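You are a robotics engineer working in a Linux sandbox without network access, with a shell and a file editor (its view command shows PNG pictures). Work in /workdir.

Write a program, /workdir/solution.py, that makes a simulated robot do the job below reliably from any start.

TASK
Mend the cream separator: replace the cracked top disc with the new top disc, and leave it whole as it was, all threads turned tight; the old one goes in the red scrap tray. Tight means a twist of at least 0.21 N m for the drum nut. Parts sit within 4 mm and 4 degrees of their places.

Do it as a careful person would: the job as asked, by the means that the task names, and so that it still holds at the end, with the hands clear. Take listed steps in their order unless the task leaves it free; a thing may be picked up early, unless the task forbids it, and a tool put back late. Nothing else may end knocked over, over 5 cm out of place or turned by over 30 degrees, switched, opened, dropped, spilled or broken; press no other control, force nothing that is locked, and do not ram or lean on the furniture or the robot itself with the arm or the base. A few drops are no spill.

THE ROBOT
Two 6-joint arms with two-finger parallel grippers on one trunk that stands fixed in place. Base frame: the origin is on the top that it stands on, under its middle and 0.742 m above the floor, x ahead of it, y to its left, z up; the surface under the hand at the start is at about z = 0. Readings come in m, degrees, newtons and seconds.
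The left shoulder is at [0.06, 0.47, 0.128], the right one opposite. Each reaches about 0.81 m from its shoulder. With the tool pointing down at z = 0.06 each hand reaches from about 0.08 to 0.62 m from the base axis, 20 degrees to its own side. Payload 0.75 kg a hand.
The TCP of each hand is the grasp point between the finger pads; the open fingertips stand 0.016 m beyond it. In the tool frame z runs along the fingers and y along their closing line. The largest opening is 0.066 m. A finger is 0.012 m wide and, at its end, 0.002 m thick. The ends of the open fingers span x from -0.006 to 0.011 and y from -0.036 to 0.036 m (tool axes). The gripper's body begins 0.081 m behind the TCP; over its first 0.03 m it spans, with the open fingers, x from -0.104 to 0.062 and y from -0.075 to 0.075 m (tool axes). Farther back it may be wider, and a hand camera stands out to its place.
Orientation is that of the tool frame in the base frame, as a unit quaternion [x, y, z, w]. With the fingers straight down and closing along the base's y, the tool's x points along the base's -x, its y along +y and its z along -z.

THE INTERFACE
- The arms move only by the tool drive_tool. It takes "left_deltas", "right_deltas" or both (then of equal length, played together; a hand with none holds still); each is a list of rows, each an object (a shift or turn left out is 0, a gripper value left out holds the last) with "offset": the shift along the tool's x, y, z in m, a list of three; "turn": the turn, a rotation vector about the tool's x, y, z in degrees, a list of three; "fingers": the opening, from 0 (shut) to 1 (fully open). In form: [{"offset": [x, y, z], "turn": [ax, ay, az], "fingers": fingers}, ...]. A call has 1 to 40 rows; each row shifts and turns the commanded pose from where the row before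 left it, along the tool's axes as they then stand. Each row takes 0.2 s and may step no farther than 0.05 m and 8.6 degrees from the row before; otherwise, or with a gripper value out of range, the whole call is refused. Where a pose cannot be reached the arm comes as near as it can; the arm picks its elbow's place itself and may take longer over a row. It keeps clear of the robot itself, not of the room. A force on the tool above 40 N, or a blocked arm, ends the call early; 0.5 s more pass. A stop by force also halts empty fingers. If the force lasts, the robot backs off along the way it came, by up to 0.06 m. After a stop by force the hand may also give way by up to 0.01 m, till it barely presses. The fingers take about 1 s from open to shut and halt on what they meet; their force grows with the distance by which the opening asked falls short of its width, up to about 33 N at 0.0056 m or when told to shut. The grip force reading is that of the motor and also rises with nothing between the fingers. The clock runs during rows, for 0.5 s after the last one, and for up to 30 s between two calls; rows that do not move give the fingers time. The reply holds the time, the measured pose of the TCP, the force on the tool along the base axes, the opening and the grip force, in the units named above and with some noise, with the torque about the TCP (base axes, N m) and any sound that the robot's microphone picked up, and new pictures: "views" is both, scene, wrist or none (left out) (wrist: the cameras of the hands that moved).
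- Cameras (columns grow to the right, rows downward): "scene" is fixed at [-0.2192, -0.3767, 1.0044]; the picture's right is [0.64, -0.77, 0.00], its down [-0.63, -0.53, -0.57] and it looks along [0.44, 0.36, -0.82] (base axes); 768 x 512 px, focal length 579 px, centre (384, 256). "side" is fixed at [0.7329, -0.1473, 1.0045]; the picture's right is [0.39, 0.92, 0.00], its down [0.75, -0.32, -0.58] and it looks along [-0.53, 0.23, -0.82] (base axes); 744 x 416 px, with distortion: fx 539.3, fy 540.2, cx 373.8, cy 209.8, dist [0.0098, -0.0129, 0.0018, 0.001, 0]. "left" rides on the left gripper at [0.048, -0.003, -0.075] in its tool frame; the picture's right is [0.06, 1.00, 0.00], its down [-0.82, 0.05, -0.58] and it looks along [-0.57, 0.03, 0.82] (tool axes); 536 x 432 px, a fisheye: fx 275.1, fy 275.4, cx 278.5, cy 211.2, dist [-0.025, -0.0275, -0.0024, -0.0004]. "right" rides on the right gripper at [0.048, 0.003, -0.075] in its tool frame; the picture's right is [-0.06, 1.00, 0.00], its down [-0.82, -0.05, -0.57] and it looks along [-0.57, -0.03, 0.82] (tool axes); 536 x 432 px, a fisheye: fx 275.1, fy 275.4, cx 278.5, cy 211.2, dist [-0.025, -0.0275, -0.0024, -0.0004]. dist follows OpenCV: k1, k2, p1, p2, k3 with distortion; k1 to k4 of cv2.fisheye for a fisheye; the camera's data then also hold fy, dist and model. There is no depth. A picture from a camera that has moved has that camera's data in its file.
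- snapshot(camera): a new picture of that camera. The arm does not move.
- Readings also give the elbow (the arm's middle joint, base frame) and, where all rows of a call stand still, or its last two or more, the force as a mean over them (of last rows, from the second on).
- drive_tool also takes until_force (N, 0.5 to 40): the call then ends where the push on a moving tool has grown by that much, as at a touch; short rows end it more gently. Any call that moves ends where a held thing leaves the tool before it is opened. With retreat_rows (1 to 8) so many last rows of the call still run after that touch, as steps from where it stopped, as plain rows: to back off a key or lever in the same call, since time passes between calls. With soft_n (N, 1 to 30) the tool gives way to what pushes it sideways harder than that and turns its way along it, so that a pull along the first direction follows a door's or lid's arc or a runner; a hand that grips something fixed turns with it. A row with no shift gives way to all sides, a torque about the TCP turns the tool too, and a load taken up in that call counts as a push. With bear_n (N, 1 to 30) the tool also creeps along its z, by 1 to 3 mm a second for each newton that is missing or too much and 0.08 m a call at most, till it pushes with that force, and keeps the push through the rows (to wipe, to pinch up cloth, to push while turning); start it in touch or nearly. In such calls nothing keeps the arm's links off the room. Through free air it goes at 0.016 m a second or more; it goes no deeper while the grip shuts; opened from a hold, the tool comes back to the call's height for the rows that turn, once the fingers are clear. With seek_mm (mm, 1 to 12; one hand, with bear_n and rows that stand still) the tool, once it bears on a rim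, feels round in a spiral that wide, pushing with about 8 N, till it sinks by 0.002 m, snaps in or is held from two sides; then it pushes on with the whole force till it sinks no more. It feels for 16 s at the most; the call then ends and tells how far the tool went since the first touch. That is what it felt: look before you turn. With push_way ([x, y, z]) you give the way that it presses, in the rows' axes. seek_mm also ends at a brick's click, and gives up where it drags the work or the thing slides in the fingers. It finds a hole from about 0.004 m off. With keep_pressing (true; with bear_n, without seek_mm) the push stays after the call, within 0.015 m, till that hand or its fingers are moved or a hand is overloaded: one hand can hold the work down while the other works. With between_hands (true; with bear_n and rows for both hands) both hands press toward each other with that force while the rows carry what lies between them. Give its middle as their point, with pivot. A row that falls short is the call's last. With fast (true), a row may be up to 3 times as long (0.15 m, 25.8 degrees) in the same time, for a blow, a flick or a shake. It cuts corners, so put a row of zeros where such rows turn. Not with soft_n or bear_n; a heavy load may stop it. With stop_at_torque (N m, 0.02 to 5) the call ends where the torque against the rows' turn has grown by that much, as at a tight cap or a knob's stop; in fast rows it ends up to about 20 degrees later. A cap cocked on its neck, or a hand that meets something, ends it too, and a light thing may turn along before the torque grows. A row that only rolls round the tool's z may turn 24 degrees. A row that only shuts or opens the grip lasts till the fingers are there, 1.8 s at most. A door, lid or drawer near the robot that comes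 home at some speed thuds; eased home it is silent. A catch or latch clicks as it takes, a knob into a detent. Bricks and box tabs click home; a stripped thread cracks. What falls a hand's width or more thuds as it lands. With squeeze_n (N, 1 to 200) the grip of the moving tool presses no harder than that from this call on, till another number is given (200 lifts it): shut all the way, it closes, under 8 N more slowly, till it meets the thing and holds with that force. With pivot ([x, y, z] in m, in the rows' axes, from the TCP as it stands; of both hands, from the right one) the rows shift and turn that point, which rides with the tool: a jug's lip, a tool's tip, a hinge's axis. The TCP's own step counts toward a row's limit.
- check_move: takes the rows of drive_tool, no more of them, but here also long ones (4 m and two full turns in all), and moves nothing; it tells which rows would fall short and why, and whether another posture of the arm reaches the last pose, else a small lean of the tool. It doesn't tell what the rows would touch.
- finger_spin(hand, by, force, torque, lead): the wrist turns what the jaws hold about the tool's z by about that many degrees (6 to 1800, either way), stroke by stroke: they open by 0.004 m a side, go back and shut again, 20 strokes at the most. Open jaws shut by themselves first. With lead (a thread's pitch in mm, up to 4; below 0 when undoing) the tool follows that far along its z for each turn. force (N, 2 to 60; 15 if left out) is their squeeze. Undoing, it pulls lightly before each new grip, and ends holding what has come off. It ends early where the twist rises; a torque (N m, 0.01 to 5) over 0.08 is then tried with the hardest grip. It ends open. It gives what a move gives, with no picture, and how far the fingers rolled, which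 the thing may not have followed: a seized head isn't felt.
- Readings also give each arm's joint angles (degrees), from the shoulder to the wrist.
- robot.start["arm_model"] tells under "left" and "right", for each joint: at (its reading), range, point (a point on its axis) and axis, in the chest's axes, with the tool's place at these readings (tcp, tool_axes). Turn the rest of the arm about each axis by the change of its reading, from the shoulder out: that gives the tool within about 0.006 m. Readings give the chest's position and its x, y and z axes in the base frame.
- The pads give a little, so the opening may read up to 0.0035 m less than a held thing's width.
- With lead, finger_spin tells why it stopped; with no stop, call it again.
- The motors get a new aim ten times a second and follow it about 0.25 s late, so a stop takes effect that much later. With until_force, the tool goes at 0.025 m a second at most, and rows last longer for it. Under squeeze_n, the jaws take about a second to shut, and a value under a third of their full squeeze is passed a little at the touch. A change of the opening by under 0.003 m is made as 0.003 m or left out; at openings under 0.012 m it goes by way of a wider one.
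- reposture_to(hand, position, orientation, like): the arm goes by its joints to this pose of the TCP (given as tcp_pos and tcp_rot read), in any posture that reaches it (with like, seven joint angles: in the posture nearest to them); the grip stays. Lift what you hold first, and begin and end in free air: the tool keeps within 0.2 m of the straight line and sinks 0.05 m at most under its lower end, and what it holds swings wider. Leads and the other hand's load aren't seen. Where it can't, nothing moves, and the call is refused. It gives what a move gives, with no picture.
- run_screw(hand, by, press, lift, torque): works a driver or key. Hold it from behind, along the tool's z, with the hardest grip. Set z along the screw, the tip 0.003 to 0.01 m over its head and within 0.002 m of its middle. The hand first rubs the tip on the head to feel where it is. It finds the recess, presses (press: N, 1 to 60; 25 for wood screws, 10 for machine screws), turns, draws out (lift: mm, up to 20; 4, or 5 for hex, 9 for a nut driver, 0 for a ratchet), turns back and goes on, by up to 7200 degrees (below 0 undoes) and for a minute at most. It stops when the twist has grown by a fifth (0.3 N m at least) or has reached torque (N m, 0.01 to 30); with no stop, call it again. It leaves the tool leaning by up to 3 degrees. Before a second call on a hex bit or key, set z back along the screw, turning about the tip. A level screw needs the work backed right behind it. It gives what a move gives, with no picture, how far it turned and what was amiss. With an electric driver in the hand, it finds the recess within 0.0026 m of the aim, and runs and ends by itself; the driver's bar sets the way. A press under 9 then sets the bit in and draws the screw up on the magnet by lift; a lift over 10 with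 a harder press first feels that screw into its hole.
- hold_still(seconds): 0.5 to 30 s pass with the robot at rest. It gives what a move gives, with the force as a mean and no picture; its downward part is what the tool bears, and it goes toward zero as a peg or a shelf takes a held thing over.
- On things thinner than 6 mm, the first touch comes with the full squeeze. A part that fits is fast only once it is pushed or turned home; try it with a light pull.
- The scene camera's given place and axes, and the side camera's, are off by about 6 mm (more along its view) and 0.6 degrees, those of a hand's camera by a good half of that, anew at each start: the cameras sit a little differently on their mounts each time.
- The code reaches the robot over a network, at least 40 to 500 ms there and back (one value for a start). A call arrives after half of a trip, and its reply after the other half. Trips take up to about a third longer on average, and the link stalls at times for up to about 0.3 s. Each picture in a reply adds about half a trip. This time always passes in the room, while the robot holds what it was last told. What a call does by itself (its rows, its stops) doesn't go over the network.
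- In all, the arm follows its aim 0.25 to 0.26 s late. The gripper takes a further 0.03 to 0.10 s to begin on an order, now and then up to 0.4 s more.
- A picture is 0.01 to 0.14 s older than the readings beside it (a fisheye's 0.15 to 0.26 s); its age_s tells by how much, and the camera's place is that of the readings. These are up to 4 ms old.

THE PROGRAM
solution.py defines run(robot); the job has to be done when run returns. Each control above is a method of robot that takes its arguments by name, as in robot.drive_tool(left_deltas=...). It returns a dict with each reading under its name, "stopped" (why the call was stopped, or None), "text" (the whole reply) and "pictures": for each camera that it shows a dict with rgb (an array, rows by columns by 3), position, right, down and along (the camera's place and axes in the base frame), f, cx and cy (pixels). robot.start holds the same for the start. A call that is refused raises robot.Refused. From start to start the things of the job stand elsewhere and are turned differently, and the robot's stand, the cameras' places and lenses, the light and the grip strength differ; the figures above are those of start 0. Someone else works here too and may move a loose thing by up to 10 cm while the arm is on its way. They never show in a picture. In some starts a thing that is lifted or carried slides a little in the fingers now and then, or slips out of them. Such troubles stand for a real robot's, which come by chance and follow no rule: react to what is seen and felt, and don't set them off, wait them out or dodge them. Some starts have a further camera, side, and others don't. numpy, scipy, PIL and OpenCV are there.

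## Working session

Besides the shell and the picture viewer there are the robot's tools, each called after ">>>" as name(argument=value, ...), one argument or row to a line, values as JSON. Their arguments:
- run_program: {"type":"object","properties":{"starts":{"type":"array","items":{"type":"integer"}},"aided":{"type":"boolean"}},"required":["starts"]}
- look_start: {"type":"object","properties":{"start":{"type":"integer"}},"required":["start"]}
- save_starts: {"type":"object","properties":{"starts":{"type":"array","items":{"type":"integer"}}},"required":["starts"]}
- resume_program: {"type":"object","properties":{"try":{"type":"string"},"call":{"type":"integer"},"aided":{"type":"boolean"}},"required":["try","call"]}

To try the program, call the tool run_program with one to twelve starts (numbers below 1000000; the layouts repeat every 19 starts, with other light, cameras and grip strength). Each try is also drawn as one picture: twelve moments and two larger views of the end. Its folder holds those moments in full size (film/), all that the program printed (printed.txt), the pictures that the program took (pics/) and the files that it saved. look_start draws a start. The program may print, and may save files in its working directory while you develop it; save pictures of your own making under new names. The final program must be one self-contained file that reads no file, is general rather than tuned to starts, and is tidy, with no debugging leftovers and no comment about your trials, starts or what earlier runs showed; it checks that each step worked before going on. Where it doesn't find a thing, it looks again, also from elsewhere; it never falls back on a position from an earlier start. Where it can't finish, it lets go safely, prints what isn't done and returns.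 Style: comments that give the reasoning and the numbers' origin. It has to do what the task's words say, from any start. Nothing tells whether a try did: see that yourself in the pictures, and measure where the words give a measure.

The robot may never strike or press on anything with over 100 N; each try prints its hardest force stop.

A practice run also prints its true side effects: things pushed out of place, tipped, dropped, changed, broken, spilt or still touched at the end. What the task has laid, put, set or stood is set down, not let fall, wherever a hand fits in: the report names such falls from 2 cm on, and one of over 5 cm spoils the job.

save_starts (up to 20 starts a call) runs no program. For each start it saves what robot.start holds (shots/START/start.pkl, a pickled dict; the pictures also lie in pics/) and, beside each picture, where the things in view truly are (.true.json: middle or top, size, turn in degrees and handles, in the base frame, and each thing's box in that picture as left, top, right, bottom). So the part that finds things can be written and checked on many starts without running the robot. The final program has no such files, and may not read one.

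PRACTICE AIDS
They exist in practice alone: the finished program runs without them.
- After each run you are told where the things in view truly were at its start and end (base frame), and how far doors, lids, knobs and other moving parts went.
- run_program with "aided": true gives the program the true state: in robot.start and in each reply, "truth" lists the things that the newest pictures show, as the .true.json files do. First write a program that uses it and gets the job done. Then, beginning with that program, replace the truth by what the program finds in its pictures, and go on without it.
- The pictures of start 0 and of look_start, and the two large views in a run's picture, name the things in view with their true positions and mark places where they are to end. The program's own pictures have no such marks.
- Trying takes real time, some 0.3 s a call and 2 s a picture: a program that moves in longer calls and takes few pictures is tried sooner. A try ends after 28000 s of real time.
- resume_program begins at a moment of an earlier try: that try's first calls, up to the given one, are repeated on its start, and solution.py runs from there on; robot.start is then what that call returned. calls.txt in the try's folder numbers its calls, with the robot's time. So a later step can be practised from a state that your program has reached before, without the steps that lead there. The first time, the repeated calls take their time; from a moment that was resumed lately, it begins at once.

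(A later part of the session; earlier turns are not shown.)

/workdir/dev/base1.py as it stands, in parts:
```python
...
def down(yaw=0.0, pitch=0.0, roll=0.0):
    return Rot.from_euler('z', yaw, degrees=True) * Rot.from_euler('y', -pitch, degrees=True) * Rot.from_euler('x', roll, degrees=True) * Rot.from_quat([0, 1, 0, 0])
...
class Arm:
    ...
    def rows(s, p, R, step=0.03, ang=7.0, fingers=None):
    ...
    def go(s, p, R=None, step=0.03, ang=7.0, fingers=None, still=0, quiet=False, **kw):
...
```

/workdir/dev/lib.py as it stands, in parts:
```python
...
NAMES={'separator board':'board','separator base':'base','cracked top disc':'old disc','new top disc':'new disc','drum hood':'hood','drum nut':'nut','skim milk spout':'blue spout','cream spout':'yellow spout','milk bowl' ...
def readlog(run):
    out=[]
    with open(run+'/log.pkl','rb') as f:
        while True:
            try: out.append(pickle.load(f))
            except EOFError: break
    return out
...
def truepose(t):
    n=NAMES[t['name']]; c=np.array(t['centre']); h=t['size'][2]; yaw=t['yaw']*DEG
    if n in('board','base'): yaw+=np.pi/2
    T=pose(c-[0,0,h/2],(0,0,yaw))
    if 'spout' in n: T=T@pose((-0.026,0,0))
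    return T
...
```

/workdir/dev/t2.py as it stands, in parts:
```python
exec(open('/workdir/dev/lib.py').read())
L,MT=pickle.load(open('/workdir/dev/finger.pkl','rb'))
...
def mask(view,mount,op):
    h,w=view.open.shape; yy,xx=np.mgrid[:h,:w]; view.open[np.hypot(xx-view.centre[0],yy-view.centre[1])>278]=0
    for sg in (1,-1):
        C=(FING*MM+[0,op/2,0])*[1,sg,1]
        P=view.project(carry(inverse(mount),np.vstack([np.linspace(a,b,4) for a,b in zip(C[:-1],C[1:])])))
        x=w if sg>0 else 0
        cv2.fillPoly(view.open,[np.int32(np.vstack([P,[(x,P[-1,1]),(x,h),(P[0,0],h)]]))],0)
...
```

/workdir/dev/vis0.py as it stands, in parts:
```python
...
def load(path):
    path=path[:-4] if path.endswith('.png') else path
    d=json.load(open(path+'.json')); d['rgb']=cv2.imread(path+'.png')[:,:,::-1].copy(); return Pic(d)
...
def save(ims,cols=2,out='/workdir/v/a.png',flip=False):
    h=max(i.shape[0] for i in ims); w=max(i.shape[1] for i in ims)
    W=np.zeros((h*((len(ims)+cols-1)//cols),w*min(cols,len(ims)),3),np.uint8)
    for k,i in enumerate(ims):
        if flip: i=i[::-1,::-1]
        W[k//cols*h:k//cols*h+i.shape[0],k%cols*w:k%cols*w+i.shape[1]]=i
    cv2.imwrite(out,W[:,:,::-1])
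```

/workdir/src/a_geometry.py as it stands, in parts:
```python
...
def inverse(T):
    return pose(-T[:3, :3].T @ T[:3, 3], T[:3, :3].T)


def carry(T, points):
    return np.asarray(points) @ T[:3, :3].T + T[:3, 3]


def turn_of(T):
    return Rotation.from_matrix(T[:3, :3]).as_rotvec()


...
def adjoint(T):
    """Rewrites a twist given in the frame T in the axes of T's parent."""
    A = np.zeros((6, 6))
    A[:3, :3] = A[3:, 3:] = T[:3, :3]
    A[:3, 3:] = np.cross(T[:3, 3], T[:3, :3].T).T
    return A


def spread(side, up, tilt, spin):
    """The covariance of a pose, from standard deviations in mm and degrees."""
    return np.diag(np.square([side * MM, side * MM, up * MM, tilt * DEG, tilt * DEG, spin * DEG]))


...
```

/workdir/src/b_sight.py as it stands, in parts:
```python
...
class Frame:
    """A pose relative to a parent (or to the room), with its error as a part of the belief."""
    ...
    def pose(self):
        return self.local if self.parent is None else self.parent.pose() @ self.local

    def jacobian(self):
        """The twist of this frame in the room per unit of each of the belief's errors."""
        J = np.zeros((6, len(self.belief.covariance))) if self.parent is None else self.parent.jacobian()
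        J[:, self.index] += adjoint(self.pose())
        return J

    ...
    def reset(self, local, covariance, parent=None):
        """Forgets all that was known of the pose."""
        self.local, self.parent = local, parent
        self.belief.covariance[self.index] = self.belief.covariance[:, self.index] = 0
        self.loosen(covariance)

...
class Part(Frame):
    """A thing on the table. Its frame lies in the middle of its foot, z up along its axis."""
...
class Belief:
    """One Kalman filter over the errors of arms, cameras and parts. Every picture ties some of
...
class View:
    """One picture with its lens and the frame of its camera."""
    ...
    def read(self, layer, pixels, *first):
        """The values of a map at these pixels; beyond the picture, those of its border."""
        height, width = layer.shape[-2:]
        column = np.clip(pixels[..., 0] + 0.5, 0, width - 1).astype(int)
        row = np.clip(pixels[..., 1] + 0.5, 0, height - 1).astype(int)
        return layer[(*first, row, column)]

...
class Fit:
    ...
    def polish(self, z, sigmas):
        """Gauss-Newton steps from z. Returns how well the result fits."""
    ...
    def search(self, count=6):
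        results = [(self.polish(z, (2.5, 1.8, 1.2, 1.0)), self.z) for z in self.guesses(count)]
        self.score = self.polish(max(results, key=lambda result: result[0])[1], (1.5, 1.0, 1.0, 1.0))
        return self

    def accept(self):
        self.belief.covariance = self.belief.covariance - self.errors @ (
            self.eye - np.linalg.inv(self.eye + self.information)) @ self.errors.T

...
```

>>> run_program(
  starts=[2,3,6,10],
  aided=true,
)

```text
start 2: the program ran to its end; ended at 105 s after 48 calls; force stops 0; side effects: none; picture: runs/012_start2/film.png
truly, at the start (base frame, m): new top disc middle [0.176, -0.202, 0.024], turned -79.0 degrees; skim milk spout middle [0.346, -0.03, 0.102], turned 110.0 degrees; cream spout middle [0.346, -0.079, 0.139], turned -110.0 degrees; milk bowl middle [0.355, -0.055, 0.193], turned -90.0 degrees; scrap top [0.27, -0.35, 0.016], turned -90.0 degrees; red scrap tray middle [0.27, -0.35, 0.026], turned -90.0 degrees; separator base middle [0.355, -0.055, 0.084], turned -90.0 degrees
truly, at the end (base frame, m): new top disc middle [0.176, -0.202, 0.024], turned -79.0 degrees; skim milk spout middle [0.346, -0.03, 0.102], turned 110.0 degrees; cream spout middle [0.346, -0.079, 0.139], turned -110.0 degrees; milk bowl middle [0.355, -0.055, 0.193], turned -90.0 degrees; scrap top [0.27, -0.35, 0.016], turned -90.0 degrees; red scrap tray middle [0.27, -0.35, 0.026], turned -90.0 degrees; separator leaflet middle [0.632, 0.184, 0.133], turned -90.0 degrees; separator base middle [0.355, -0.055, 0.084], turned -90.0 degrees

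start 3: the program ran to its end; ended at 107 s after 48 calls; force stops 0; side effects: none; picture: runs/012_start3/film.png
truly, at the start (base frame, m): new top disc middle [0.216, -0.004, 0.029], turned 62.0 degrees; skim milk spout middle [0.346, 0.069, 0.102], turned 110.0 degrees; cream spout middle [0.346, 0.021, 0.139], turned -110.0 degrees; milk bowl middle [0.355, 0.045, 0.193], turned -90.0 degrees; scrap top [0.3, -0.183, 0.016], turned -107.0 degrees; red scrap tray middle [0.3, -0.183, 0.026], turned -107.0 degrees; separator leaflet middle [0.625, 0.265, 0.133], turned -90.0 degrees
truly, at the end (base frame, m): new top disc middle [0.216, -0.004, 0.029], turned 62.0 degrees; skim milk spout middle [0.346, 0.069, 0.102], turned 110.0 degrees; cream spout middle [0.346, 0.021, 0.139], turned -110.0 degrees; milk bowl middle [0.355, 0.045, 0.193], turned -90.0 degrees; scrap top [0.3, -0.183, 0.016], turned -107.0 degrees; red scrap tray middle [0.3, -0.183, 0.026], turned -107.0 degrees; separator leaflet middle [0.625, 0.265, 0.133], turned -90.0 degrees

start 6: the program ran to its end; ended at 116 s after 48 calls; force stops 0; side effects: none; picture: runs/012_start6/film.png
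truly, at the start (base frame, m): new top disc middle [0.214, -0.145, 0.029], turned 161.0 degrees; skim milk spout middle [0.346, -0.03, 0.102], turned 110.0 degrees; cream spout middle [0.346, -0.079, 0.139], turned -110.0 degrees; milk bowl middle [0.355, -0.055, 0.193], turned -90.0 degrees; scrap top [0.27, -0.35, 0.016], turned -90.0 degrees; red scrap tray middle [0.27, -0.35, 0.026], turned -90.0 degrees; separator base middle [0.355, -0.055, 0.084], turned -90.0 degrees
truly, at the end (base frame, m): new top disc middle [0.214, -0.145, 0.029], turned 161.0 degrees; skim milk spout middle [0.346, -0.03, 0.102], turned 110.0 degrees; cream spout middle [0.346, -0.079, 0.139], turned -110.0 degrees; milk bowl middle [0.355, -0.055, 0.193], turned -90.0 degrees; scrap top [0.27, -0.35, 0.016], turned -90.0 degrees; red scrap tray middle [0.27, -0.35, 0.026], turned -90.0 degrees; separator leaflet middle [0.625, 0.165, 0.133], turned -90.0 degrees; separator base middle [0.355, -0.055, 0.084], turned -90.0 degrees

start 10: the program ran to its end; ended at 116 s after 48 calls; force stops 0; side effects: none; picture: runs/012_start10/film.png
truly, at the start (base frame, m): new top disc middle [0.176, -0.189, 0.024], turned -19.0 degrees; skim milk spout middle [0.346, -0.03, 0.102], turned 110.0 degrees; cream spout middle [0.346, -0.079, 0.139], turned -110.0 degrees; milk bowl middle [0.355, -0.055, 0.193], turned -90.0 degrees; scrap top [0.316, -0.266, 0.016], turned -24.0 degrees; red scrap tray middle [0.316, -0.266, 0.026], turned -24.0 degrees; separator base middle [0.355, -0.055, 0.084], turned -90.0 degrees
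truly, at the end (base frame, m): new top disc middle [0.176, -0.189, 0.024], turned -19.0 degrees; skim milk spout middle [0.346, -0.03, 0.102], turned 110.0 degrees; cream spout middle [0.346, -0.079, 0.139], turned -110.0 degrees; milk bowl middle [0.355, -0.055, 0.193], turned -90.0 degrees; scrap top [0.316, -0.266, 0.016], turned -24.0 degrees; red scrap tray middle [0.316, -0.266, 0.026], turned -24.0 degrees; separator leaflet middle [0.631, 0.149, 0.133], turned -91.0 degrees
```

```bash
cd /workdir; export OMP_NUM_THREADS=1 OPENBLAS_NUM_THREADS=1; cat > dev/t4.py <<'E'
__name__='x'
exec(open('/workdir/dev/t2.py').read())
def twists(start,side,q):
    m=start['arm_model'][side]; T=pose(start['chest position']); X=[]
    for i in (0,1,3,4,5,6):
        a=np.array(m['axis'][i]); p=np.array(m['point'][i]); aw=T[:3,:3]@a; X.append(np.r_[np.cross(carry(T,p),aw),aw])
        T=T@pose(p,a*(q[i]-m['at'][i])*DEG)@pose(-p)
    return np.array(X).T
def setup2(st,r,c,things):
    b=Belief(); tool=pose(r[c+'_tcp_pos'],Rotation.from_quat(r[c+'_tcp_rot']).as_matrix())
    w=Frame(b,tool@pose((0,0,-0.15)),spread(10,10,3,3)); cam=Frame(b,pose((0,0,0.15))@MT[(st,c)],spread(0.01,0.01,0.01,0.01),w)
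    v=View(r['pictures'][c],cam); mask(v,MT[(st,c)],r[c+'_opening']); P={}
    for t in things:
        if t['name'] in NAMES and NAMES[t['name']] not in('base','board','new disc','tray'):
            n=NAMES[t['name']]; P[n]=Part(b,n,SHAPES[n]); P[n].reset(truepose(t),spread(0.3,0.1,0.02,0.3))
    for n,z in(('base',.012),('board',0)):
        P[n]=Part(b,n,SHAPES[n]); P[n].reset(pose((*P['bowl'].local[:2,3],z)),spread(0.3,0.1,0.02,0.05))
    return b,v,P,tool
out=[]
for run in ['011_start1','012_start2','012_start3','012_start6','012_start10']:
    st=int(run.split('start')[1]); log=readlog('/workdir/runs/'+run); start=log[0]; things=start['truth']
    for k,r in enumerate(log[2:]):
        c=r['side']
        if c not in r.get('pictures',{}): continue
        b,v,P,tool=setup2(st,r,c,things); g=[P[n] for n in('base','blue spout','yellow spout','bowl')]
        f=Fit(v,g).search()
        if f.score<25: print(run,k,'fail',f.score); continue
        f.accept(); f2=Fit(v,[P['board']]); f2.polish(f2.z,(3,2,1.5,1)); f2.accept()
        true=v.camera.pose()@inverse(MT[(st,c)]); D=true@inverse(tool); X=twists(start,c,r[c+'_joint angles']); w=turn_of(D); 
        tw=np.r_[D[:3,3]-np.cross(w,D[:3,3])/2,w]; dq=np.linalg.solve(X,tw)
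        J=v.camera.jacobian(); C=J@b.covariance@J.T
        out.append(dict(st=st,side=c,k=k,q=np.array(r[c+'_joint angles']),X=X,tw=tw,C=C,tool=tool,true=true,score=f.score,F=r[c+'_wrist_force']))
        if st in(1,3): print(st,c[0],k,'%3.0f'%f.score,np.array(r[c+'_joint angles'])[[0,1,3,4,5,6]].round(0),'dp',((true-tool)[:3,3]/MM).round(1),'dR',(w/DEG).round(1),'dq',(dq/DEG).round(2))
pickle.dump(out,open('/workdir/dev/t4.pkl','wb'))
E
time python3 dev/t4.py
```

```text
1 r 0  26 [ 13. -23. 100.   0. 104.  13.] dp [ -2.5 -16.2   3.8] dR [-2.1 -1.7  1.2] dq [-1.72 -1.73  0.65 -2.52 -0.1  -3.5 ]
1 r 1  86 [ 62. -16.  94.  -0.  92.   0.] dp [4.  1.  2.2] dR [-1.2 -2.7  1.5] dq [ 1.27  0.45 -0.79 -2.83  0.14 -0.78]
1 r 2  92 [62.  1. 81. -0. 98.  0.] dp [3.3 3.  0.8] dR [-1.3 -2.6  1.6] dq [ 1.33  0.82 -1.15 -2.91  0.3  -0.72]
1 r 3  82 [62. 14. 62. -0. 95.  0.] dp [2.7 3.9 0.1] dR [-1.3 -2.7  1.4] dq [ 1.19  1.05 -1.53 -2.91  0.41 -0.99]
1 r 4  85 [62. 14. 65. -0. 92.  0.] dp [2.3 3.8 0.2] dR [-1.4 -2.6  1.5] dq [ 1.23  1.03 -1.51 -2.9   0.51 -0.8 ]
1 r 5  81 [62. 14. 62. -0. 95.  0.] dp [2.4 3.9 0.1] dR [-1.3 -2.6  1.3] dq [ 1.18  0.99 -1.44 -2.81  0.35 -0.84]
1 r 6  76 [ 62.  17.  59.   0. 104. -50.] dp [2.1 3.9 0. ] dR [-1.3 -2.4  1.5] dq [ 1.25  1.08 -1.63 -2.82  0.55 -0.95]
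1 r 7  49 [  62.   17.   59.   -0.  104. -100.] dp [ 0.6  3.6 -0.5] dR [-1.5 -2.3  0.5] dq [ 1.41  1.05 -1.48 -2.84  0.68  0.23]
1 r 8  77 [ 62.  17.  59.  -0. 104. -50.] dp [ 2.   3.7 -0.3] dR [-1.3 -2.5  1.4] dq [ 1.28  1.04 -1.5  -2.91  0.48 -0.84]
1 r 9  89 [ 62.  17.  59.  -0. 104.  60.] dp [ 2.4  3.  -0.6] dR [-1.1 -2.6  1.1] dq [ 1.19  0.73 -0.96 -2.9   0.04 -0.62]
1 r 10  45 [ 62.  17.  59.  -0. 104. 120.] dp [ 3.   2.3 -0.4] dR [-1.5 -2.4  1.5] dq [ 1.09  0.98 -1.38 -2.95  0.6  -1.14]
1 r 11  89 [ 62.  17.  59.  -0. 104.   0.] dp [2.6 3.5 0. ] dR [-1.2 -2.4  1.4] dq [ 1.14  0.97 -1.45 -2.76  0.39 -0.89]
1 r 12  97 [ 62. -15. 112.  -0.  59.  -0.] dp [1.7 2.3 1.7] dR [-1.3 -3.   2.3] dq [ 1.34  0.35 -0.57 -2.98 -0.02 -0.66]
1 r 13  82 [ 62. -18. 141.  -2.  12.   2.] dp [-4.6  2.3  1. ] dR [-1.  -3.1  3.5] dq [ 1.13 -0.26  0.29 -2.66 -0.61 -1.38]
1 r 14  89 [ 62.  -9. 130.  -0.  34.  -0.] dp [-1.2  2.7  1.1] dR [-1.2 -2.8  3.4] dq [ 1.42  0.11 -0.28 -3.35 -0.09 -0.31]
1 r 15  81 [ 62. -18. 141.   0.  13.  -0.] dp [-4.6  3.5  2. ] dR [-1.5 -2.9  3.5] dq [ 1.35 -0.06 -0.41 -3.55  0.42 -0.36]
1 r 16  84 [ 84.  -6. 121. -19.  53.  57.] dp [0.2 5.5 3.3] dR [-0.3 -2.6  3.4] dq [ 1.11  0.37 -0.62 -2.56 -0.04 -1.26]
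1 r 17  89 [ 62.  -8. 122.  -0.  56.   0.] dp [2.8 0.9 1.2] dR [-1.1 -2.2  3.5] dq [ 0.85  0.25 -0.49 -2.42  0.2  -1.74]
1 r 18  77 [ 40.  -6. 121.  18.  52. -56.] dp [-0.  -0.8 -1. ] dR [-2.1 -2.3  3.2] dq [ 1.31  0.04 -0.32 -3.24  0.01 -0.54]
1 r 19  98 [ 41.  -1.  98.  14.  84. -49.] dp [ 1.6 -0.9 -1.3] dR [-2.  -2.3  2.2] dq [ 1.37  0.13 -0.39 -3.02 -0.1  -0.49]
1 r 20 101 [ 50.  -9. 107.  -2.  69. -36.] dp [2.5 1.1 1.6] dR [-1.9 -2.5  2.4] dq [ 1.37  0.26 -0.48 -3.03  0.01 -0.66]
1 r 21  82 [ 62. -18. 135.  -0.  53.  -0.] dp [ 2.6 -0.8  1.6] dR [-1.1 -2.3  3.7] dq [ 0.96 -0.14 -0.2  -2.58  0.24 -1.57]
1 r 22  86 [ 62. -16.  94.  -0.  92.   0.] dp [3.7 1.  2.3] dR [-1.1 -2.7  1.5] dq [ 1.34  0.36 -0.72 -2.88  0.07 -0.77]
1 l 24  70 [ 13. -23.  99.   0. 104.  13.] dp [-1.4 -4.5  4.7] dR [-2.2  0.9 -0. ] dq [-0.85  0.36 -1.18  2.43  1.18 -0.28]
1 l 25 106 [ 62. -14.  92.  -1.  93.  -0.] dp [-3.9  0.5  2. ] dR [-1.2  2.7  0.2] dq [-1.37 -0.2  -0.23  3.1   0.64 -0.56]
1 l 26 111 [63.  4. 78. -1. 99. -0.] dp [-2.8  1.   1.8] dR [-1.2  2.8  0.4] dq [-1.29 -0.21 -0.1   3.03  0.55 -0.49]
1 l 27 108 [63. 16. 58. -1. 96. -0.] dp [-1.9  1.7  2.3] dR [-1.1  2.6 -0.2] dq [-1.18 -0.22 -0.17  3.04  0.61 -0.55]
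1 l 28 111 [63. 16. 62. -1. 93.  0.] dp [-1.6  1.6  2.6] dR [-1.2  2.7 -0. ] dq [-1.24 -0.19 -0.26  3.12  0.65 -0.63]
1 l 29 108 [63. 16. 58. -1. 96.  0.] dp [-1.8  1.6  1.8] dR [-1.1  2.8 -0.1] dq [-1.25 -0.21 -0.1   3.18  0.54 -0.53]
1 l 30 107 [ 63.  19.  56.  -1. 105.  50.] dp [-1.4  2.2  1.8] dR [-1.4  2.8 -0.2] dq [-1.39 -0.54  0.44  3.27  0.09 -0.72]
1 l 31  78 [ 63.  20.  56.  -1. 105. 100.] dp [-1.5  1.9  2.4] dR [-1.3  2.7 -0. ] dq [-1.25 -0.4   0.13  3.06  0.31 -0.52]
1 l 32 108 [ 63.  20.  56.  -1. 105.  50.] dp [-1.2  2.4  1.8] dR [-1.5  2.9 -0.1] dq [-1.45 -0.6   0.55  3.34 -0.   -0.71]
1 l 33  97 [ 63.  20.  55.  -1. 106. -60.] dp [-2.6  1.4  1.8] dR [-1.   2.7 -0.1] dq [-1.08 -0.23 -0.02  3.01  0.56 -0.37]
1 l 34  47 [  63.   20.   56.   -1.  105. -120.] dp [-2.3  2.1  1.4] dR [-1.1  2.7 -0. ] dq [-1.14 -0.41  0.34  2.97  0.35 -0.44]
1 l 35 112 [ 63.  20.  55.  -1. 105.  -0.] dp [-1.9  1.5  2.1] dR [-1.2  2.8 -0. ] dq [-1.21 -0.21 -0.1   3.1   0.54 -0.45]
1 l 36 117 [ 63. -13. 110.  -1.  60.   1.] dp [-2.3  1.4  2.3] dR [-1.2  2.7  1. ] dq [-1.32 -0.38 -0.15  3.28  0.69 -0.83]
1 l 37 108 [ 63. -17. 139.  -2.  13.   2.] dp [3.3 3.6 3.1] dR [-0.5  2.5  1.9] dq [-1.56 -0.58 -0.61  7.15  1.88 -5.  ]
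1 l 38  98 [ 63.  -7. 128.  -1.  35.   0.] dp [-0.   2.2  2.3] dR [-0.7  2.5  1.9] dq [-1.27 -0.39 -0.26  3.58  1.12 -1.31]
1 l 39 106 [ 62. -16. 139.  -1.  13.   0.] dp [3.2 3.5 3.3] dR [-0.5  2.6  1.9] dq [-1.55 -0.61 -0.64  7.1   1.97 -4.93]
1 l 40  93 [ 84.  -4. 119. -19.  53.  56.] dp [-2.   4.2 -0.6] dR [-0.6  2.5  1.6] dq [-1.05 -0.85  0.66  2.97 -0.34 -0.64]
1 l 41  94 [ 63.  -6. 120.  -1.  58.   1.] dp [-3.1  1.2  1.6] dR [-1.1  2.5  1.7] dq [-1.18 -0.51  0.2   3.09  0.41 -0.72]
1 l 42 103 [ 42.  -5. 119.  17.  53. -55.] dp [-0.4  0.   4.1] dR [-1.8  1.9  1.6] dq [-1.28 -0.33 -0.06  2.92  0.83 -0.68]
1 l 43 120 [ 51.  -7. 106.  -3.  69. -36.] dp [-2.9  0.7  1.4] dR [-1.5  2.3  1.1] dq [-1.22 -0.27 -0.1   2.92  0.67 -0.6 ]
1 l 44 118 [ 42.   0.  96.  14.  84. -48.] dp [-2.1 -0.8  4.2] dR [-1.9  2.1  0.9] dq [-1.17 -0.16 -0.16  2.77  0.76 -0.43]
1 l 45  85 [ 62. -16. 133.  -0.  54.   0.] dp [-3.3  1.1  1.2] dR [-1.3  2.6  1.7] dq [-1.57 -0.56  0.24  3.53  0.4  -1.52]
1 l 46 105 [ 63. -14.  92.  -0.  93.   0.] dp [-3.8  0.8  1.6] dR [-1.1  2.8  0.1] dq [-1.48 -0.2  -0.14  3.17  0.61 -0.76]
3 r 0  49 [ 13. -23.  99.  -0. 104.  13.] dp [0.4 5.9 6. ] dR [ 2.1  1.9 -0.9] dq [-0.76  1.44 -2.29  2.59  2.26  0.77]
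3 r 1  99 [60. -2. 80. -1. 93.  0.] dp [-1.6 -5.2  3.1] dR [ 1.2  3.7 -0.9] dq [-2.31 -0.36 -0.29  3.99  1.43 -0.59]
3 r 2  98 [ 60.  17.  60.  -1. 104.   0.] dp [-0.2 -4.9  3.4] dR [ 1.   3.7 -0.9] dq [-1.97 -0.05 -0.63  3.75  1.63 -0.25]
3 r 3  89 [ 60.  42.  14.  -1. 114.  -0.] dp [ 2.8 -5.8  2.7] dR [0.8 3.4 0.3] dq [ -1.94   5.68 -12.07   3.93   7.36  -0.11]
3 r 4  93 [ 60.  37.  30.  -1. 106.  -0.] dp [ 2.  -5.4  3.1] dR [ 0.9  3.6 -0.1] dq [-1.91  0.75 -2.17  3.97  2.41 -0.2 ]
3 r 5  92 [ 60.  39.  19.  -1. 112.  -0.] dp [ 2.6 -5.5  2.9] dR [0.9 3.5 0.2] dq [-1.97  2.23 -5.13  4.06  3.83 -0.08]
3 r 6  87 [ 60.  43.  13.   1. 120. -28.] dp [ 2.3 -5.7  3.2] dR [0.7 3.3 0.3] dq [ -1.82  11.74 -24.27   3.9   13.57   0.16]
3 r 7  85 [ 60.  43.  16.   1. 118. -78.] dp [ 1.5 -6.3  5.1] dR [ 0.9  3.2 -0.1] dq [-1.76  1.93 -4.93  3.76  3.79  0.28]
3 r 8  90 [ 60.  42.  19.   1. 117. -28.] dp [ 2.1 -5.6  3.6] dR [0.7 3.4 0.1] dq [-1.8   2.57 -5.8   3.79  4.31 -0.04]
3 r 9  85 [ 60.  43.  14.   1. 119.  82.] dp [ 2.4 -6.1  2.9] dR [0.7 2.9 0. ] dq [-1.75  2.62 -5.9   3.49  4.13  0.17]
3 r 10  40 [ 60.  44.  12.   1. 120. 142.] dp [ 2.8 -7.3  2.4] dR [0.6 3.1 0.2] dq [-1.87  3.16 -6.95  3.6   4.79 -0.  ]
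3 r 11  98 [ 60.  42.  18.   1. 118.  22.] dp [ 3.2 -5.6  3.6] dR [0.8 3.4 0. ] dq [-1.94  3.72 -8.09  3.88  5.39  0.07]
3 r 12 102 [ 70.   1.  97. -15.  58.  37.] dp [ 1.5 -6.9 -0.5] dR [ 1.   3.9 -2.4] dq [-2.03 -0.61  0.11  4.23  0.83 -0.47]
3 r 13  85 [ 75.   1. 122. -64.  29.  88.] dp [  8.1 -10.9  -1.1] dR [ 0.9  2.9 -4.2] dq [-1.65 -0.73  0.12  4.35  0.6  -0.45]
3 r 14  76 [ 70.   8. 111. -22.  38.  46.] dp [ 2.2 -8.2 -0.1] dR [ 0.5  3.3 -3.8] dq [-1.5  -0.62  0.06  4.04  1.32 -0.09]
3 r 15  88 [ 75.   2. 122. -63.  29.  88.] dp [  8.1 -11.1  -0.9] dR [ 0.9  3.  -4.3] dq [-1.68 -0.77  0.1   4.61  0.61 -0.68]
3 r 16  72 [ 82.  19.  89. -22.  63.  77.] dp [-0.1 -4.9 -0.3] dR [ 0.3  3.3 -4.2] dq [-1.12 -0.1  -0.58  3.28  1.5   1.69]
3 r 17  75 [ 68.   8. 104.  -6.  56.  33.] dp [ 0.3 -6.5  1.3] dR [ 0.8  3.5 -2.9] dq [-1.94 -0.71  0.37  4.04  0.88 -0.69]
3 r 18  78 [ 52.   1. 116.   8.  41. -17.] dp [ 1.3 -5.4  2.3] dR [ 1.5  3.6 -2.8] dq [-2.19 -0.35 -0.16  4.68  1.77 -1.43]
3 r 19 111 [ 47.   1.  97.  15.  72. -21.] dp [-0.6 -3.6  4.9] dR [ 2.   3.5 -1.7] dq [-2.18 -0.32 -0.05  3.99  1.5  -0.69]
3 r 20  90 [58. -0. 99. -9. 67. -2.] dp [-1.  -5.4  0.3] dR [ 1.3  3.7 -2.3] dq [-2.13 -0.29 -0.22  4.12  1.27 -0.71]
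3 r 21  84 [ 73.   0. 117.  -8.  51.  40.] dp [-2.7 -6.2  0.9] dR [ 0.4  3.4 -3.7] dq [-1.41 -0.83  0.46  3.78  0.98  0.44]
3 r 22 102 [70. -1. 80. -6. 89. 32.] dp [-0.4 -6.1  2.3] dR [ 0.7  3.8 -1. ] dq [-2.29 -0.53 -0.17  4.04  1.25 -0.7 ]
3 l 24  55 [ 12. -23.  99.  -0. 104.  12.] dp [ 3.4 -6.3  4.6] dR [ 0.5 -0.4 -2.2] dq [ 1.84  0.91 -1.62 -0.57  0.46 -0.51]
3 l 25  95 [ 56. -17.  95.  -0.  92.   0.] dp [-2.2 -5.   1. ] dR [-0.6 -0.6 -2. ] dq [ 0.89  0.04 -0.12 -0.01 -0.74 -1.1 ]
3 l 26 101 [56.  0. 82. -0. 98.  0.] dp [-1.7 -4.7 -0.3] dR [-0.7 -0.3 -2. ] dq [ 0.56  0.03  0.02  0.13 -0.86 -1.4 ]
3 l 27 103 [56. 12. 64. -0. 94.  0.] dp [-1.6 -4.7  0.1] dR [-0.6 -0.6 -2.1] dq [ 0.47  0.01  0.06  0.09 -0.91 -1.66]
3 l 28 104 [56. 12. 68. -0. 91.  0.] dp [-1.5 -4.9  1.8] dR [-0.6 -0.7 -2.1] dq [ 0.5   0.09 -0.37 -0.   -0.62 -1.63]
3 l 29 102 [56. 12. 64. -0. 94.  0.] dp [-1.5 -4.6  0.2] dR [-0.5 -0.7 -2.1] dq [ 0.47  0.02  0.03  0.04 -0.88 -1.66]
3 l 30 100 [ 56.  15.  62.  -1. 103.  50.] dp [-1.1 -4.1 -0.7] dR [-1.  -0.3 -2.1] dq [ 0.29 -0.26  0.52  0.3  -1.33 -1.76]
3 l 31  81 [ 56.  15.  62.  -0. 103. 100.] dp [-1.1 -4.4 -0.2] dR [-0.8 -0.4 -2.1] dq [ 0.42 -0.05  0.12  0.07 -0.99 -1.61]
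3 l 32 102 [ 56.  15.  62.  -0. 103.  50.] dp [-1.2 -4.1 -0.7] dR [-0.9 -0.4 -2.1] dq [ 0.35 -0.22  0.45  0.2  -1.24 -1.7 ]
3 l 33  87 [ 56.  16.  62.  -0. 103. -60.] dp [-2.  -4.7 -1. ] dR [-0.7 -0.4 -2.1] dq [ 0.56 -0.09  0.31  0.03 -1.08 -1.51]
3 l 34  49 [  56.   16.   62.   -1.  103. -120.] dp [-2.1 -4.3 -0.9] dR [-0.6 -0.4 -2.2] dq [ 0.55 -0.12  0.36  0.01 -1.02 -1.67]
3 l 35 106 [ 56.  16.  62.  -0. 103.  -0.] dp [-1.5 -4.7 -0.6] dR [-0.8 -0.3 -2.1] dq [ 0.45  0.02  0.08  0.14 -0.92 -1.64]
3 l 36  97 [ 55. -17. 114.  -1.  59.   0.] dp [-2.7 -3.8  1.9] dR [-0.2 -1.4 -1.7] dq [ 1.1  -0.29  0.16 -0.8  -0.84 -0.55]
3 l 37  91 [ 55. -20. 142.  -2.  14.   2.] dp [-2.7 -2.6  3.6] dR [ 0.1 -1.6 -1.5] dq [ 0.9  -0.5   0.06 -2.34 -0.38  0.91]
3 l 38  90 [ 55. -10. 132.  -1.  34.   1.] dp [-2.4 -3.2  1.3] dR [-0.4 -1.3 -1.8] dq [ 0.84 -0.39  0.47 -0.7  -1.2  -0.62]
3 l 39  93 [ 55. -20. 142.  -2.  14.   2.] dp [-2.  -2.5  3.6] dR [ 0.3 -1.7 -1.7] dq [ 0.74 -0.43 -0.09 -1.85 -0.17  0.  ]
3 l 40  89 [ 78.  -7. 122. -19.  53.  57.] dp [-3.8 -4.6  0.1] dR [-0.3 -0.  -2.2] dq [ 0.53  0.14 -0.11  0.34 -0.85 -1.69]
3 l 41  80 [ 55. -10. 124.  -1.  57.   0.] dp [-1.5 -3.8  0.6] dR [-0.9 -0.7 -2. ] dq [ 0.5  -0.29  0.31  0.21 -1.17 -1.6 ]
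3 l 42  83 [ 33.  -7. 122.  18.  53. -56.] dp [-0.6  0.1  1.3] dR [-0.3 -1.6 -1.5] dq [ 0.24 -0.82  0.74 -0.2  -1.09 -1.51]
3 l 43 103 [ 42. -10. 110.  -2.  68. -37.] dp [-1.6 -3.   1.1] dR [-0.1 -1.  -1.9] dq [ 0.77 -0.4   0.32 -0.42 -0.76 -1.08]
3 l 44 105 [ 33.  -3. 100.  14.  84. -49.] dp [-0.7 -2.8  0.5] dR [-0.6 -1.3 -1.6] dq [ 0.58 -0.46  0.4  -0.18 -1.06 -1.3 ]
3 l 45  76 [ 56. -19. 136.  -1.  54.   0.] dp [-2.  -2.8  1.6] dR [-0.3 -0.6 -2.1] dq [ 0.8  -0.33  0.01 -0.15 -0.34 -1.25]
3 l 46  92 [ 56. -17.  95.  -1.  92.   0.] dp [-1.8 -4.5  0.8] dR [-0.6 -0.7 -2. ] dq [ 0.8  -0.03 -0.04 -0.05 -0.82 -1.27]
real	0m58.767s
user	0m58.916s
sys	0m0.344s
```

```bash
cd /workdir; export OMP_NUM_THREADS=1 OPENBLAS_NUM_THREADS=1; cat > dev/t5.py <<'E'
exec(open('/workdir/dev/lib.py').read())
D=[d for d in pickle.load(open('/workdir/dev/t4.pkl','rb')) if d['score']>60]
G=sorted({(d['st'],d['side']) for d in D})
def fit(grav,mountrot,basesig,wander):
    n=18; N=n*len(G)+6+3; H=np.zeros((N,N)); b=np.zeros(N); rows=[]
    for d in D:
        g=G.index((d['st'],d['side'])); A=np.zeros((6,N)); X=d['X']; A[:,n*g:n*g+6]=X; Ad=adjoint(d['tool']); A[:,n*g+6:n*g+12]=Ad
        A[:,n*g+12:n*g+18]=adjoint(pose((0.06,0.47 if d['side']=='left' else -0.47,0.08)))
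        A[:,-9:-3]=Ad
        # gravity: torque of unit down force at the wrist about joints 2,3 and at tcp for 5
        W=carry(d['tool'],[0,0,-0.17]); P=carry(d['tool'],[0,0,-0.08]); tq=lambda p:-(X[:3].T+np.cross(X[3:].T,p))[:,2]
        A[:,-3]=X[:,1]*tq(W)[1]; A[:,-2]=X[:,2]*tq(W)[2]; A[:,-1]=X[:,4]*tq(P)[4]
        C=d['C']+X@X.T*(wander*DEG)**2; Wt=np.linalg.inv(C); H+=A.T@Wt@A; b+=A.T@Wt@d['tw']; rows.append((A,Wt,d))
    pr=np.r_[np.tile(np.r_[[2.5*DEG]*6,[0.5*MM]*3,[mountrot*DEG]*3,[basesig*MM]*3,[basesig*0.1*DEG]*3],len(G)),[3*MM]*3,[1*DEG]*3,[grav]*3]
    x=np.linalg.solve(H+np.diag(pr**-2),b); res=[];chi=[]
    for A,Wt,d in rows:
        r=d['tw']-A@x; res.append(np.r_[(r[:3]+np.cross(r[3:],d['tool'][:3,3]))/MM,r[3:]/DEG]); chi.append(r@Wt@r)
    res=np.array(res); print('grav',grav,'mr',mountrot,'base',basesig,'w',wander,'rms',res.std(0).round(2),'chi',np.mean(chi).round(1),'shared',(x[-9:-6]/MM).round(1),(x[-6:-3]/DEG).round(2),(x[-3:]/DEG).round(1))
    return x[:-9].reshape(-1,n),res
fit(1e-6,0.01,0.01,0.1); fit(1e-6,0.3,0.01,0.1); fit(1,0.3,0.01,0.1); fit(1,0.3,3,0.1); fit(1,0.3,0.01,0.03); x,res=fit(1,0.3,0.01,0.06)
for g,v in zip(G,x): print(g,(v[:6]/DEG).round(1),(v[6:9]/MM).round(1),(v[9:12]/DEG).round(2))
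print((x[:,:6]/DEG).std(0))
for d,r in zip(D,res):
    if d['st']==6 and d['side']=='right': print(d['k'],r.round(2))
E
python3 dev/t5.py
```

```text
grav 1e-06 mr 0.01 base 0.01 w 0.1 rms [0.89 0.9  0.86 0.21 0.15 0.29] chi 12.2 shared [-0.1  0.2 -1.7] [0.07 0.1  0.28] [ 0. -0. -0.]
grav 1e-06 mr 0.3 base 0.01 w 0.1 rms [0.83 0.84 0.86 0.18 0.14 0.24] chi 10.4 shared [-0.2  0.3 -1.7] [0.06 0.11 0.21] [ 0. -0. -0.]
grav 1 mr 0.3 base 0.01 w 0.1 rms [0.84 0.84 0.82 0.17 0.14 0.24] chi 10.3 shared [-0.2  0.3 -1.5] [0.06 0.11 0.21] [ 0.6 -0.8  0.2]
grav 1 mr 0.3 base 3 w 0.1 rms [0.61 0.64 0.68 0.15 0.11 0.24] chi 7.0 shared [-0.   0.  -0.4] [0.03 0.1  0.1 ] [ 0.5 -1.5  0.2]
grav 1 mr 0.3 base 0.01 w 0.03 rms [0.84 0.83 0.78 0.17 0.14 0.26] chi 24.0 shared [-0.4  0.3 -1.4] [0.03 0.12 0.2 ] [ 0.4 -1.2 -0.6]
grav 1 mr 0.3 base 0.01 w 0.06 rms [0.83 0.83 0.8  0.17 0.14 0.24] chi 15.1 shared [-0.2  0.3 -1.5] [0.05 0.12 0.21] [ 0.5 -1.  -0.2]
(1, 'left') [-1.  -0.6  0.6  2.7  0.2 -0.1] [-0.1  0.1  0.9] [ 0.32  0.07 -0.  ]
(1, 'right') [ 1.2  0.2  0.2 -2.9 -0.6 -1.1] [-0.6  0.2 -1.1] [-0.1   0.   -0.02]
(2, 'left') [-1.  -0.4  0.4  1.6  0.8 -0.7] [-0.6  0.5  0.6] [ 0.42 -0.03  0.02]
(2, 'right') [ 0.5 -0.5  0.8 -0.1 -1.7 -0.5] [0.8 0.9 0. ] [-0.1   0.01  0.01]
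(3, 'left') [ 0.4 -0.4  0.8  0.1 -1.3 -1.5] [ 0.1 -1.2  0.7] [-0.09  0.07  0.02]
(3, 'right') [-1.7 -0.5  0.4  3.6  0.9 -0. ] [ 0.3 -0.5 -0.7] [-0.3  -0.04 -0.01]
(6, 'left') [-1.5 -0.5  0.7  3.7  0.6  1.6] [0.3 0.3 0.4] [ 0.05 -0.04 -0.02]
(6, 'right') [-0.1  0.1  0.1 -0.   0.2 -1.9] [-0.1 -0.  -0.2] [-0.17 -0.04 -0.02]
(10, 'left') [-1.9  0.2 -0.3  3.6  2.5 -3. ] [ 0.5  0.6 -0.6] [ 0.37 -0.1   0.06]
(10, 'right') [-0.1  0.6 -0.4 -1.3  1.9 -0.2] [-0.6 -0.9 -0. ] [-0.39  0.11 -0.02]
[0.981 0.408 0.386 2.183 1.235 1.169]
1 [ 0.11 -0.25  0.15 -0.03 -0.04 -0.12]
2 [ 0.02 -0.15  0.04  0.01 -0.02 -0.1 ]
3 [0.9  0.03 0.08 0.07 0.1  0.07]
4 [ 0.83 -0.01  0.2  -0.02  0.08  0.09]
5 [ 0.96  0.07 -0.08  0.12  0.04  0.03]
6 [ 0.09  0.19  1.28  0.34 -0.07  0.02]
7 [-0.28  0.06 -0.    0.04  0.27 -0.05]
8 [ 0.16  0.12  0.32 -0.    0.11  0.17]
9 [ 0.23 -0.43 -0.45 -0.01  0.   -0.16]
11 [ 0.44  0.12  0.26 -0.02  0.07  0.01]
12 [ 0.6  -0.14 -0.29  0.15 -0.1   0.09]
13 [-0.11  1.63  0.8  -0.25  0.27 -0.1 ]
14 [-1.23  0.9   0.32 -0.3   0.12 -0.44]
15 [-1.86  0.02  0.27 -0.02 -0.03 -0.28]
16 [-1.64  1.55  0.13  0.24  0.06 -0.54]
17 [-0.52 -0.71 -0.66 -0.02 -0.14  0.12]
18 [ 0.94 -0.53  0.04 -0.42  0.17  0.39]
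19 [-0.58 -0.48 -0.38 -0.01 -0.06  0.19]
20 [ 0.35 -0.77 -0.55  0.11 -0.08  0.12]
21 [-0.15 -1.62 -0.98  0.01  0.02  0.17]
22 [ 0.33 -0.68  0.11 -0.01 -0.   -0.06]
```

```bash
cd /workdir; cat > dev/e11.py <<'E'
def run(robot):
    import sys; sys.stdout=open('out.txt','w')
    L, R = Arm(robot, 'left'), Arm(robot, 'right')
    rng=np.random.default_rng(1); rec=[]
    for A,sg in ((R,-1),(L,1)):
        p0=np.array([0.30,sg*0.08,0.27]); R0=down(-sg*58,5)
        A.go(p0,R0,still=2); rec.append((A.side,A.cp,A.cR.as_matrix(),A.r))
        for k in range(45):
            s=[0.002,0.004,0.008][k%3]
            p=A.cp+rng.normal(size=3)*s+(p0-A.cp)*0.2; Rn=Rot.from_rotvec(rng.normal(size=3)*s*2.5+0.3*(R0*A.cR.inv()).as_rotvec())*A.cR
            A.go(p,Rn,still=1); rec.append((A.side,A.cp,A.cR.as_matrix(),A.r))
            if k%9==0: A.go(p,Rn,still=4); rec.append((A.side,A.cp,A.cR.as_matrix(),A.r))
        A.go([0.28,sg*0.42,0.30],down(0))
    pickle.dump(rec,open('rec.pkl','wb'))
E
cat dev/base1.py dev/e11.py > solution.py
```

```text
(no output)
```

>>> run_program(
  starts=[1,2,3],
  aided=true,
)

```text
start 1: the program ran to its end; ended at 129 s after 104 calls; force stops 0; side effects: none; picture: runs/013_start1/film.png
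truly, at the start (base frame, m): new top disc middle [0.236, -0.162, 0.029], turned 148.0 degrees; skim milk spout middle [0.296, 0.02, 0.102], turned 110.0 degrees; cream spout middle [0.296, -0.029, 0.139], turned -110.0 degrees; milk bowl middle [0.305, -0.005, 0.193], turned -90.0 degrees; scrap top [0.22, -0.3, 0.016], turned -90.0 degrees; red scrap tray middle [0.22, -0.3, 0.026], turned -90.0 degrees; separator base middle [0.305, -0.005, 0.084], turned -90.0 degrees; separator board middle [0.305, -0.005, 0.006], turned -90.0 degrees
truly, at the end (base frame, m): new top disc middle [0.236, -0.162, 0.029], turned 148.0 degrees; skim milk spout middle [0.295, 0.018, 0.102], turned 111.0 degrees; cream spout middle [0.294, -0.033, 0.139], turned -110.0 degrees; milk bowl middle [0.302, -0.01, 0.193], turned -88.0 degrees; scrap top [0.22, -0.3, 0.016], turned -90.0 degrees; red scrap tray middle [0.22, -0.3, 0.026], turned -90.0 degrees; separator leaflet middle [0.582, 0.184, 0.133], turned -91.0 degrees

start 2: the program ran to its end; ended at 117 s after 104 calls; force stops 0; side effects: none; picture: runs/013_start2/film.png
truly, at the start (base frame, m): new top disc middle [0.176, -0.202, 0.024], turned -79.0 degrees; skim milk spout middle [0.346, -0.03, 0.102], turned 110.0 degrees; cream spout middle [0.346, -0.079, 0.139], turned -110.0 degrees; milk bowl middle [0.355, -0.055, 0.193], turned -90.0 degrees; scrap top [0.27, -0.35, 0.016], turned -90.0 degrees; red scrap tray middle [0.27, -0.35, 0.026], turned -90.0 degrees; separator base middle [0.355, -0.055, 0.084], turned -90.0 degrees
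truly, at the end (base frame, m): new top disc middle [0.176, -0.202, 0.024], turned -79.0 degrees; skim milk spout middle [0.346, -0.03, 0.102], turned 110.0 degrees; cream spout middle [0.347, -0.08, 0.139], turned -109.0 degrees; milk bowl middle [0.356, -0.056, 0.193], turned -88.0 degrees; scrap top [0.27, -0.35, 0.016], turned -90.0 degrees; red scrap tray middle [0.27, -0.35, 0.026], turned -90.0 degrees; separator base middle [0.355, -0.055, 0.084], turned -90.0 degrees

start 3: the program ran to its end; ended at 120 s after 104 calls; force stops 0; side effects: none; picture: runs/013_start3/film.png
truly, at the start (base frame, m): new top disc middle [0.216, -0.004, 0.029], turned 62.0 degrees; skim milk spout middle [0.346, 0.069, 0.102], turned 110.0 degrees; cream spout middle [0.346, 0.021, 0.139], turned -110.0 degrees; milk bowl middle [0.355, 0.045, 0.193], turned -90.0 degrees; scrap top [0.3, -0.183, 0.016], turned -107.0 degrees; red scrap tray middle [0.3, -0.183, 0.026], turned -107.0 degrees; separator leaflet middle [0.625, 0.265, 0.133], turned -90.0 degrees
truly, at the end (base frame, m): new top disc middle [0.216, -0.004, 0.029], turned 62.0 degrees; skim milk spout middle [0.346, 0.069, 0.102], turned 110.0 degrees; cream spout middle [0.345, 0.022, 0.139], turned -111.0 degrees; milk bowl middle [0.353, 0.048, 0.193], turned -92.0 degrees; scrap top [0.3, -0.183, 0.016], turned -107.0 degrees; red scrap tray middle [0.3, -0.183, 0.026], turned -107.0 degrees; separator leaflet middle [0.625, 0.265, 0.133], turned -90.0 degrees
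```

```bash
cd /workdir; export OMP_NUM_THREADS=1 OPENBLAS_NUM_THREADS=1; cat > dev/t6.py <<'E'
exec(open('/workdir/dev/lib.py').read())
exec(open('/workdir/dev/t4.py').read().split('def setup2')[0].split("t2.py').read())")[1])
from PIL import Image, ImageDraw
W=Image.new('RGB',(1500,1500),'white'); dr=ImageDraw.Draw(W); row=0
for st in (1,2,3):
    rec=pickle.load(open(f'/workdir/runs/013_start{st}/rec.pkl','rb')); start=readlog(f'/workdir/runs/013_start{st}')[0]
    for side in('right','left'):
        prev=None; D=[]
        for s,p,R,r in rec:
            if s!=side: continue
            T=pose(r[s+'_tcp_pos'],Rotation.from_quat(r[s+'_tcp_rot']).as_matrix()); X=twists(start,s,r[s+'_joint angles'])
            def dq(A,B):
                d=A@inverse(B); w=turn_of(d); return np.linalg.solve(X,np.r_[d[:3,3]-np.cross(w,d[:3,3])/2,w])/DEG
            C=pose(p,R)
            if prev is not None and p[2]>0.252: D.append((dq(C,prev),dq(C,T)))   # pull = command - previous place, lag = command - place
            prev=T
        D=np.array(D)
        for j in range(6):
            x0,y0=j*250+125,row*250+125; dr.line([x0-120,y0,x0+120,y0],fill='grey'); dr.line([x0,y0-120,x0,y0+120],fill='grey')
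            for k in(-1,-.5,.5,1): dr.line([x0-120,y0-k*100,x0+120,y0-k*100],fill=(225,225,225))
            for a,b in D[:,:,j]: x,y=x0+np.clip(a*50,-120,120),y0-np.clip(b*100,-120,120); dr.ellipse([x-2,y-2,x+2,y+2],fill='blue')
            dr.text((x0-120,y0-120),f'{st}{side} j{j}',fill='black')
        row+=1
W.save('/workdir/v/a.png')
E
python3 dev/t6.py
```

```text
(no output)
```

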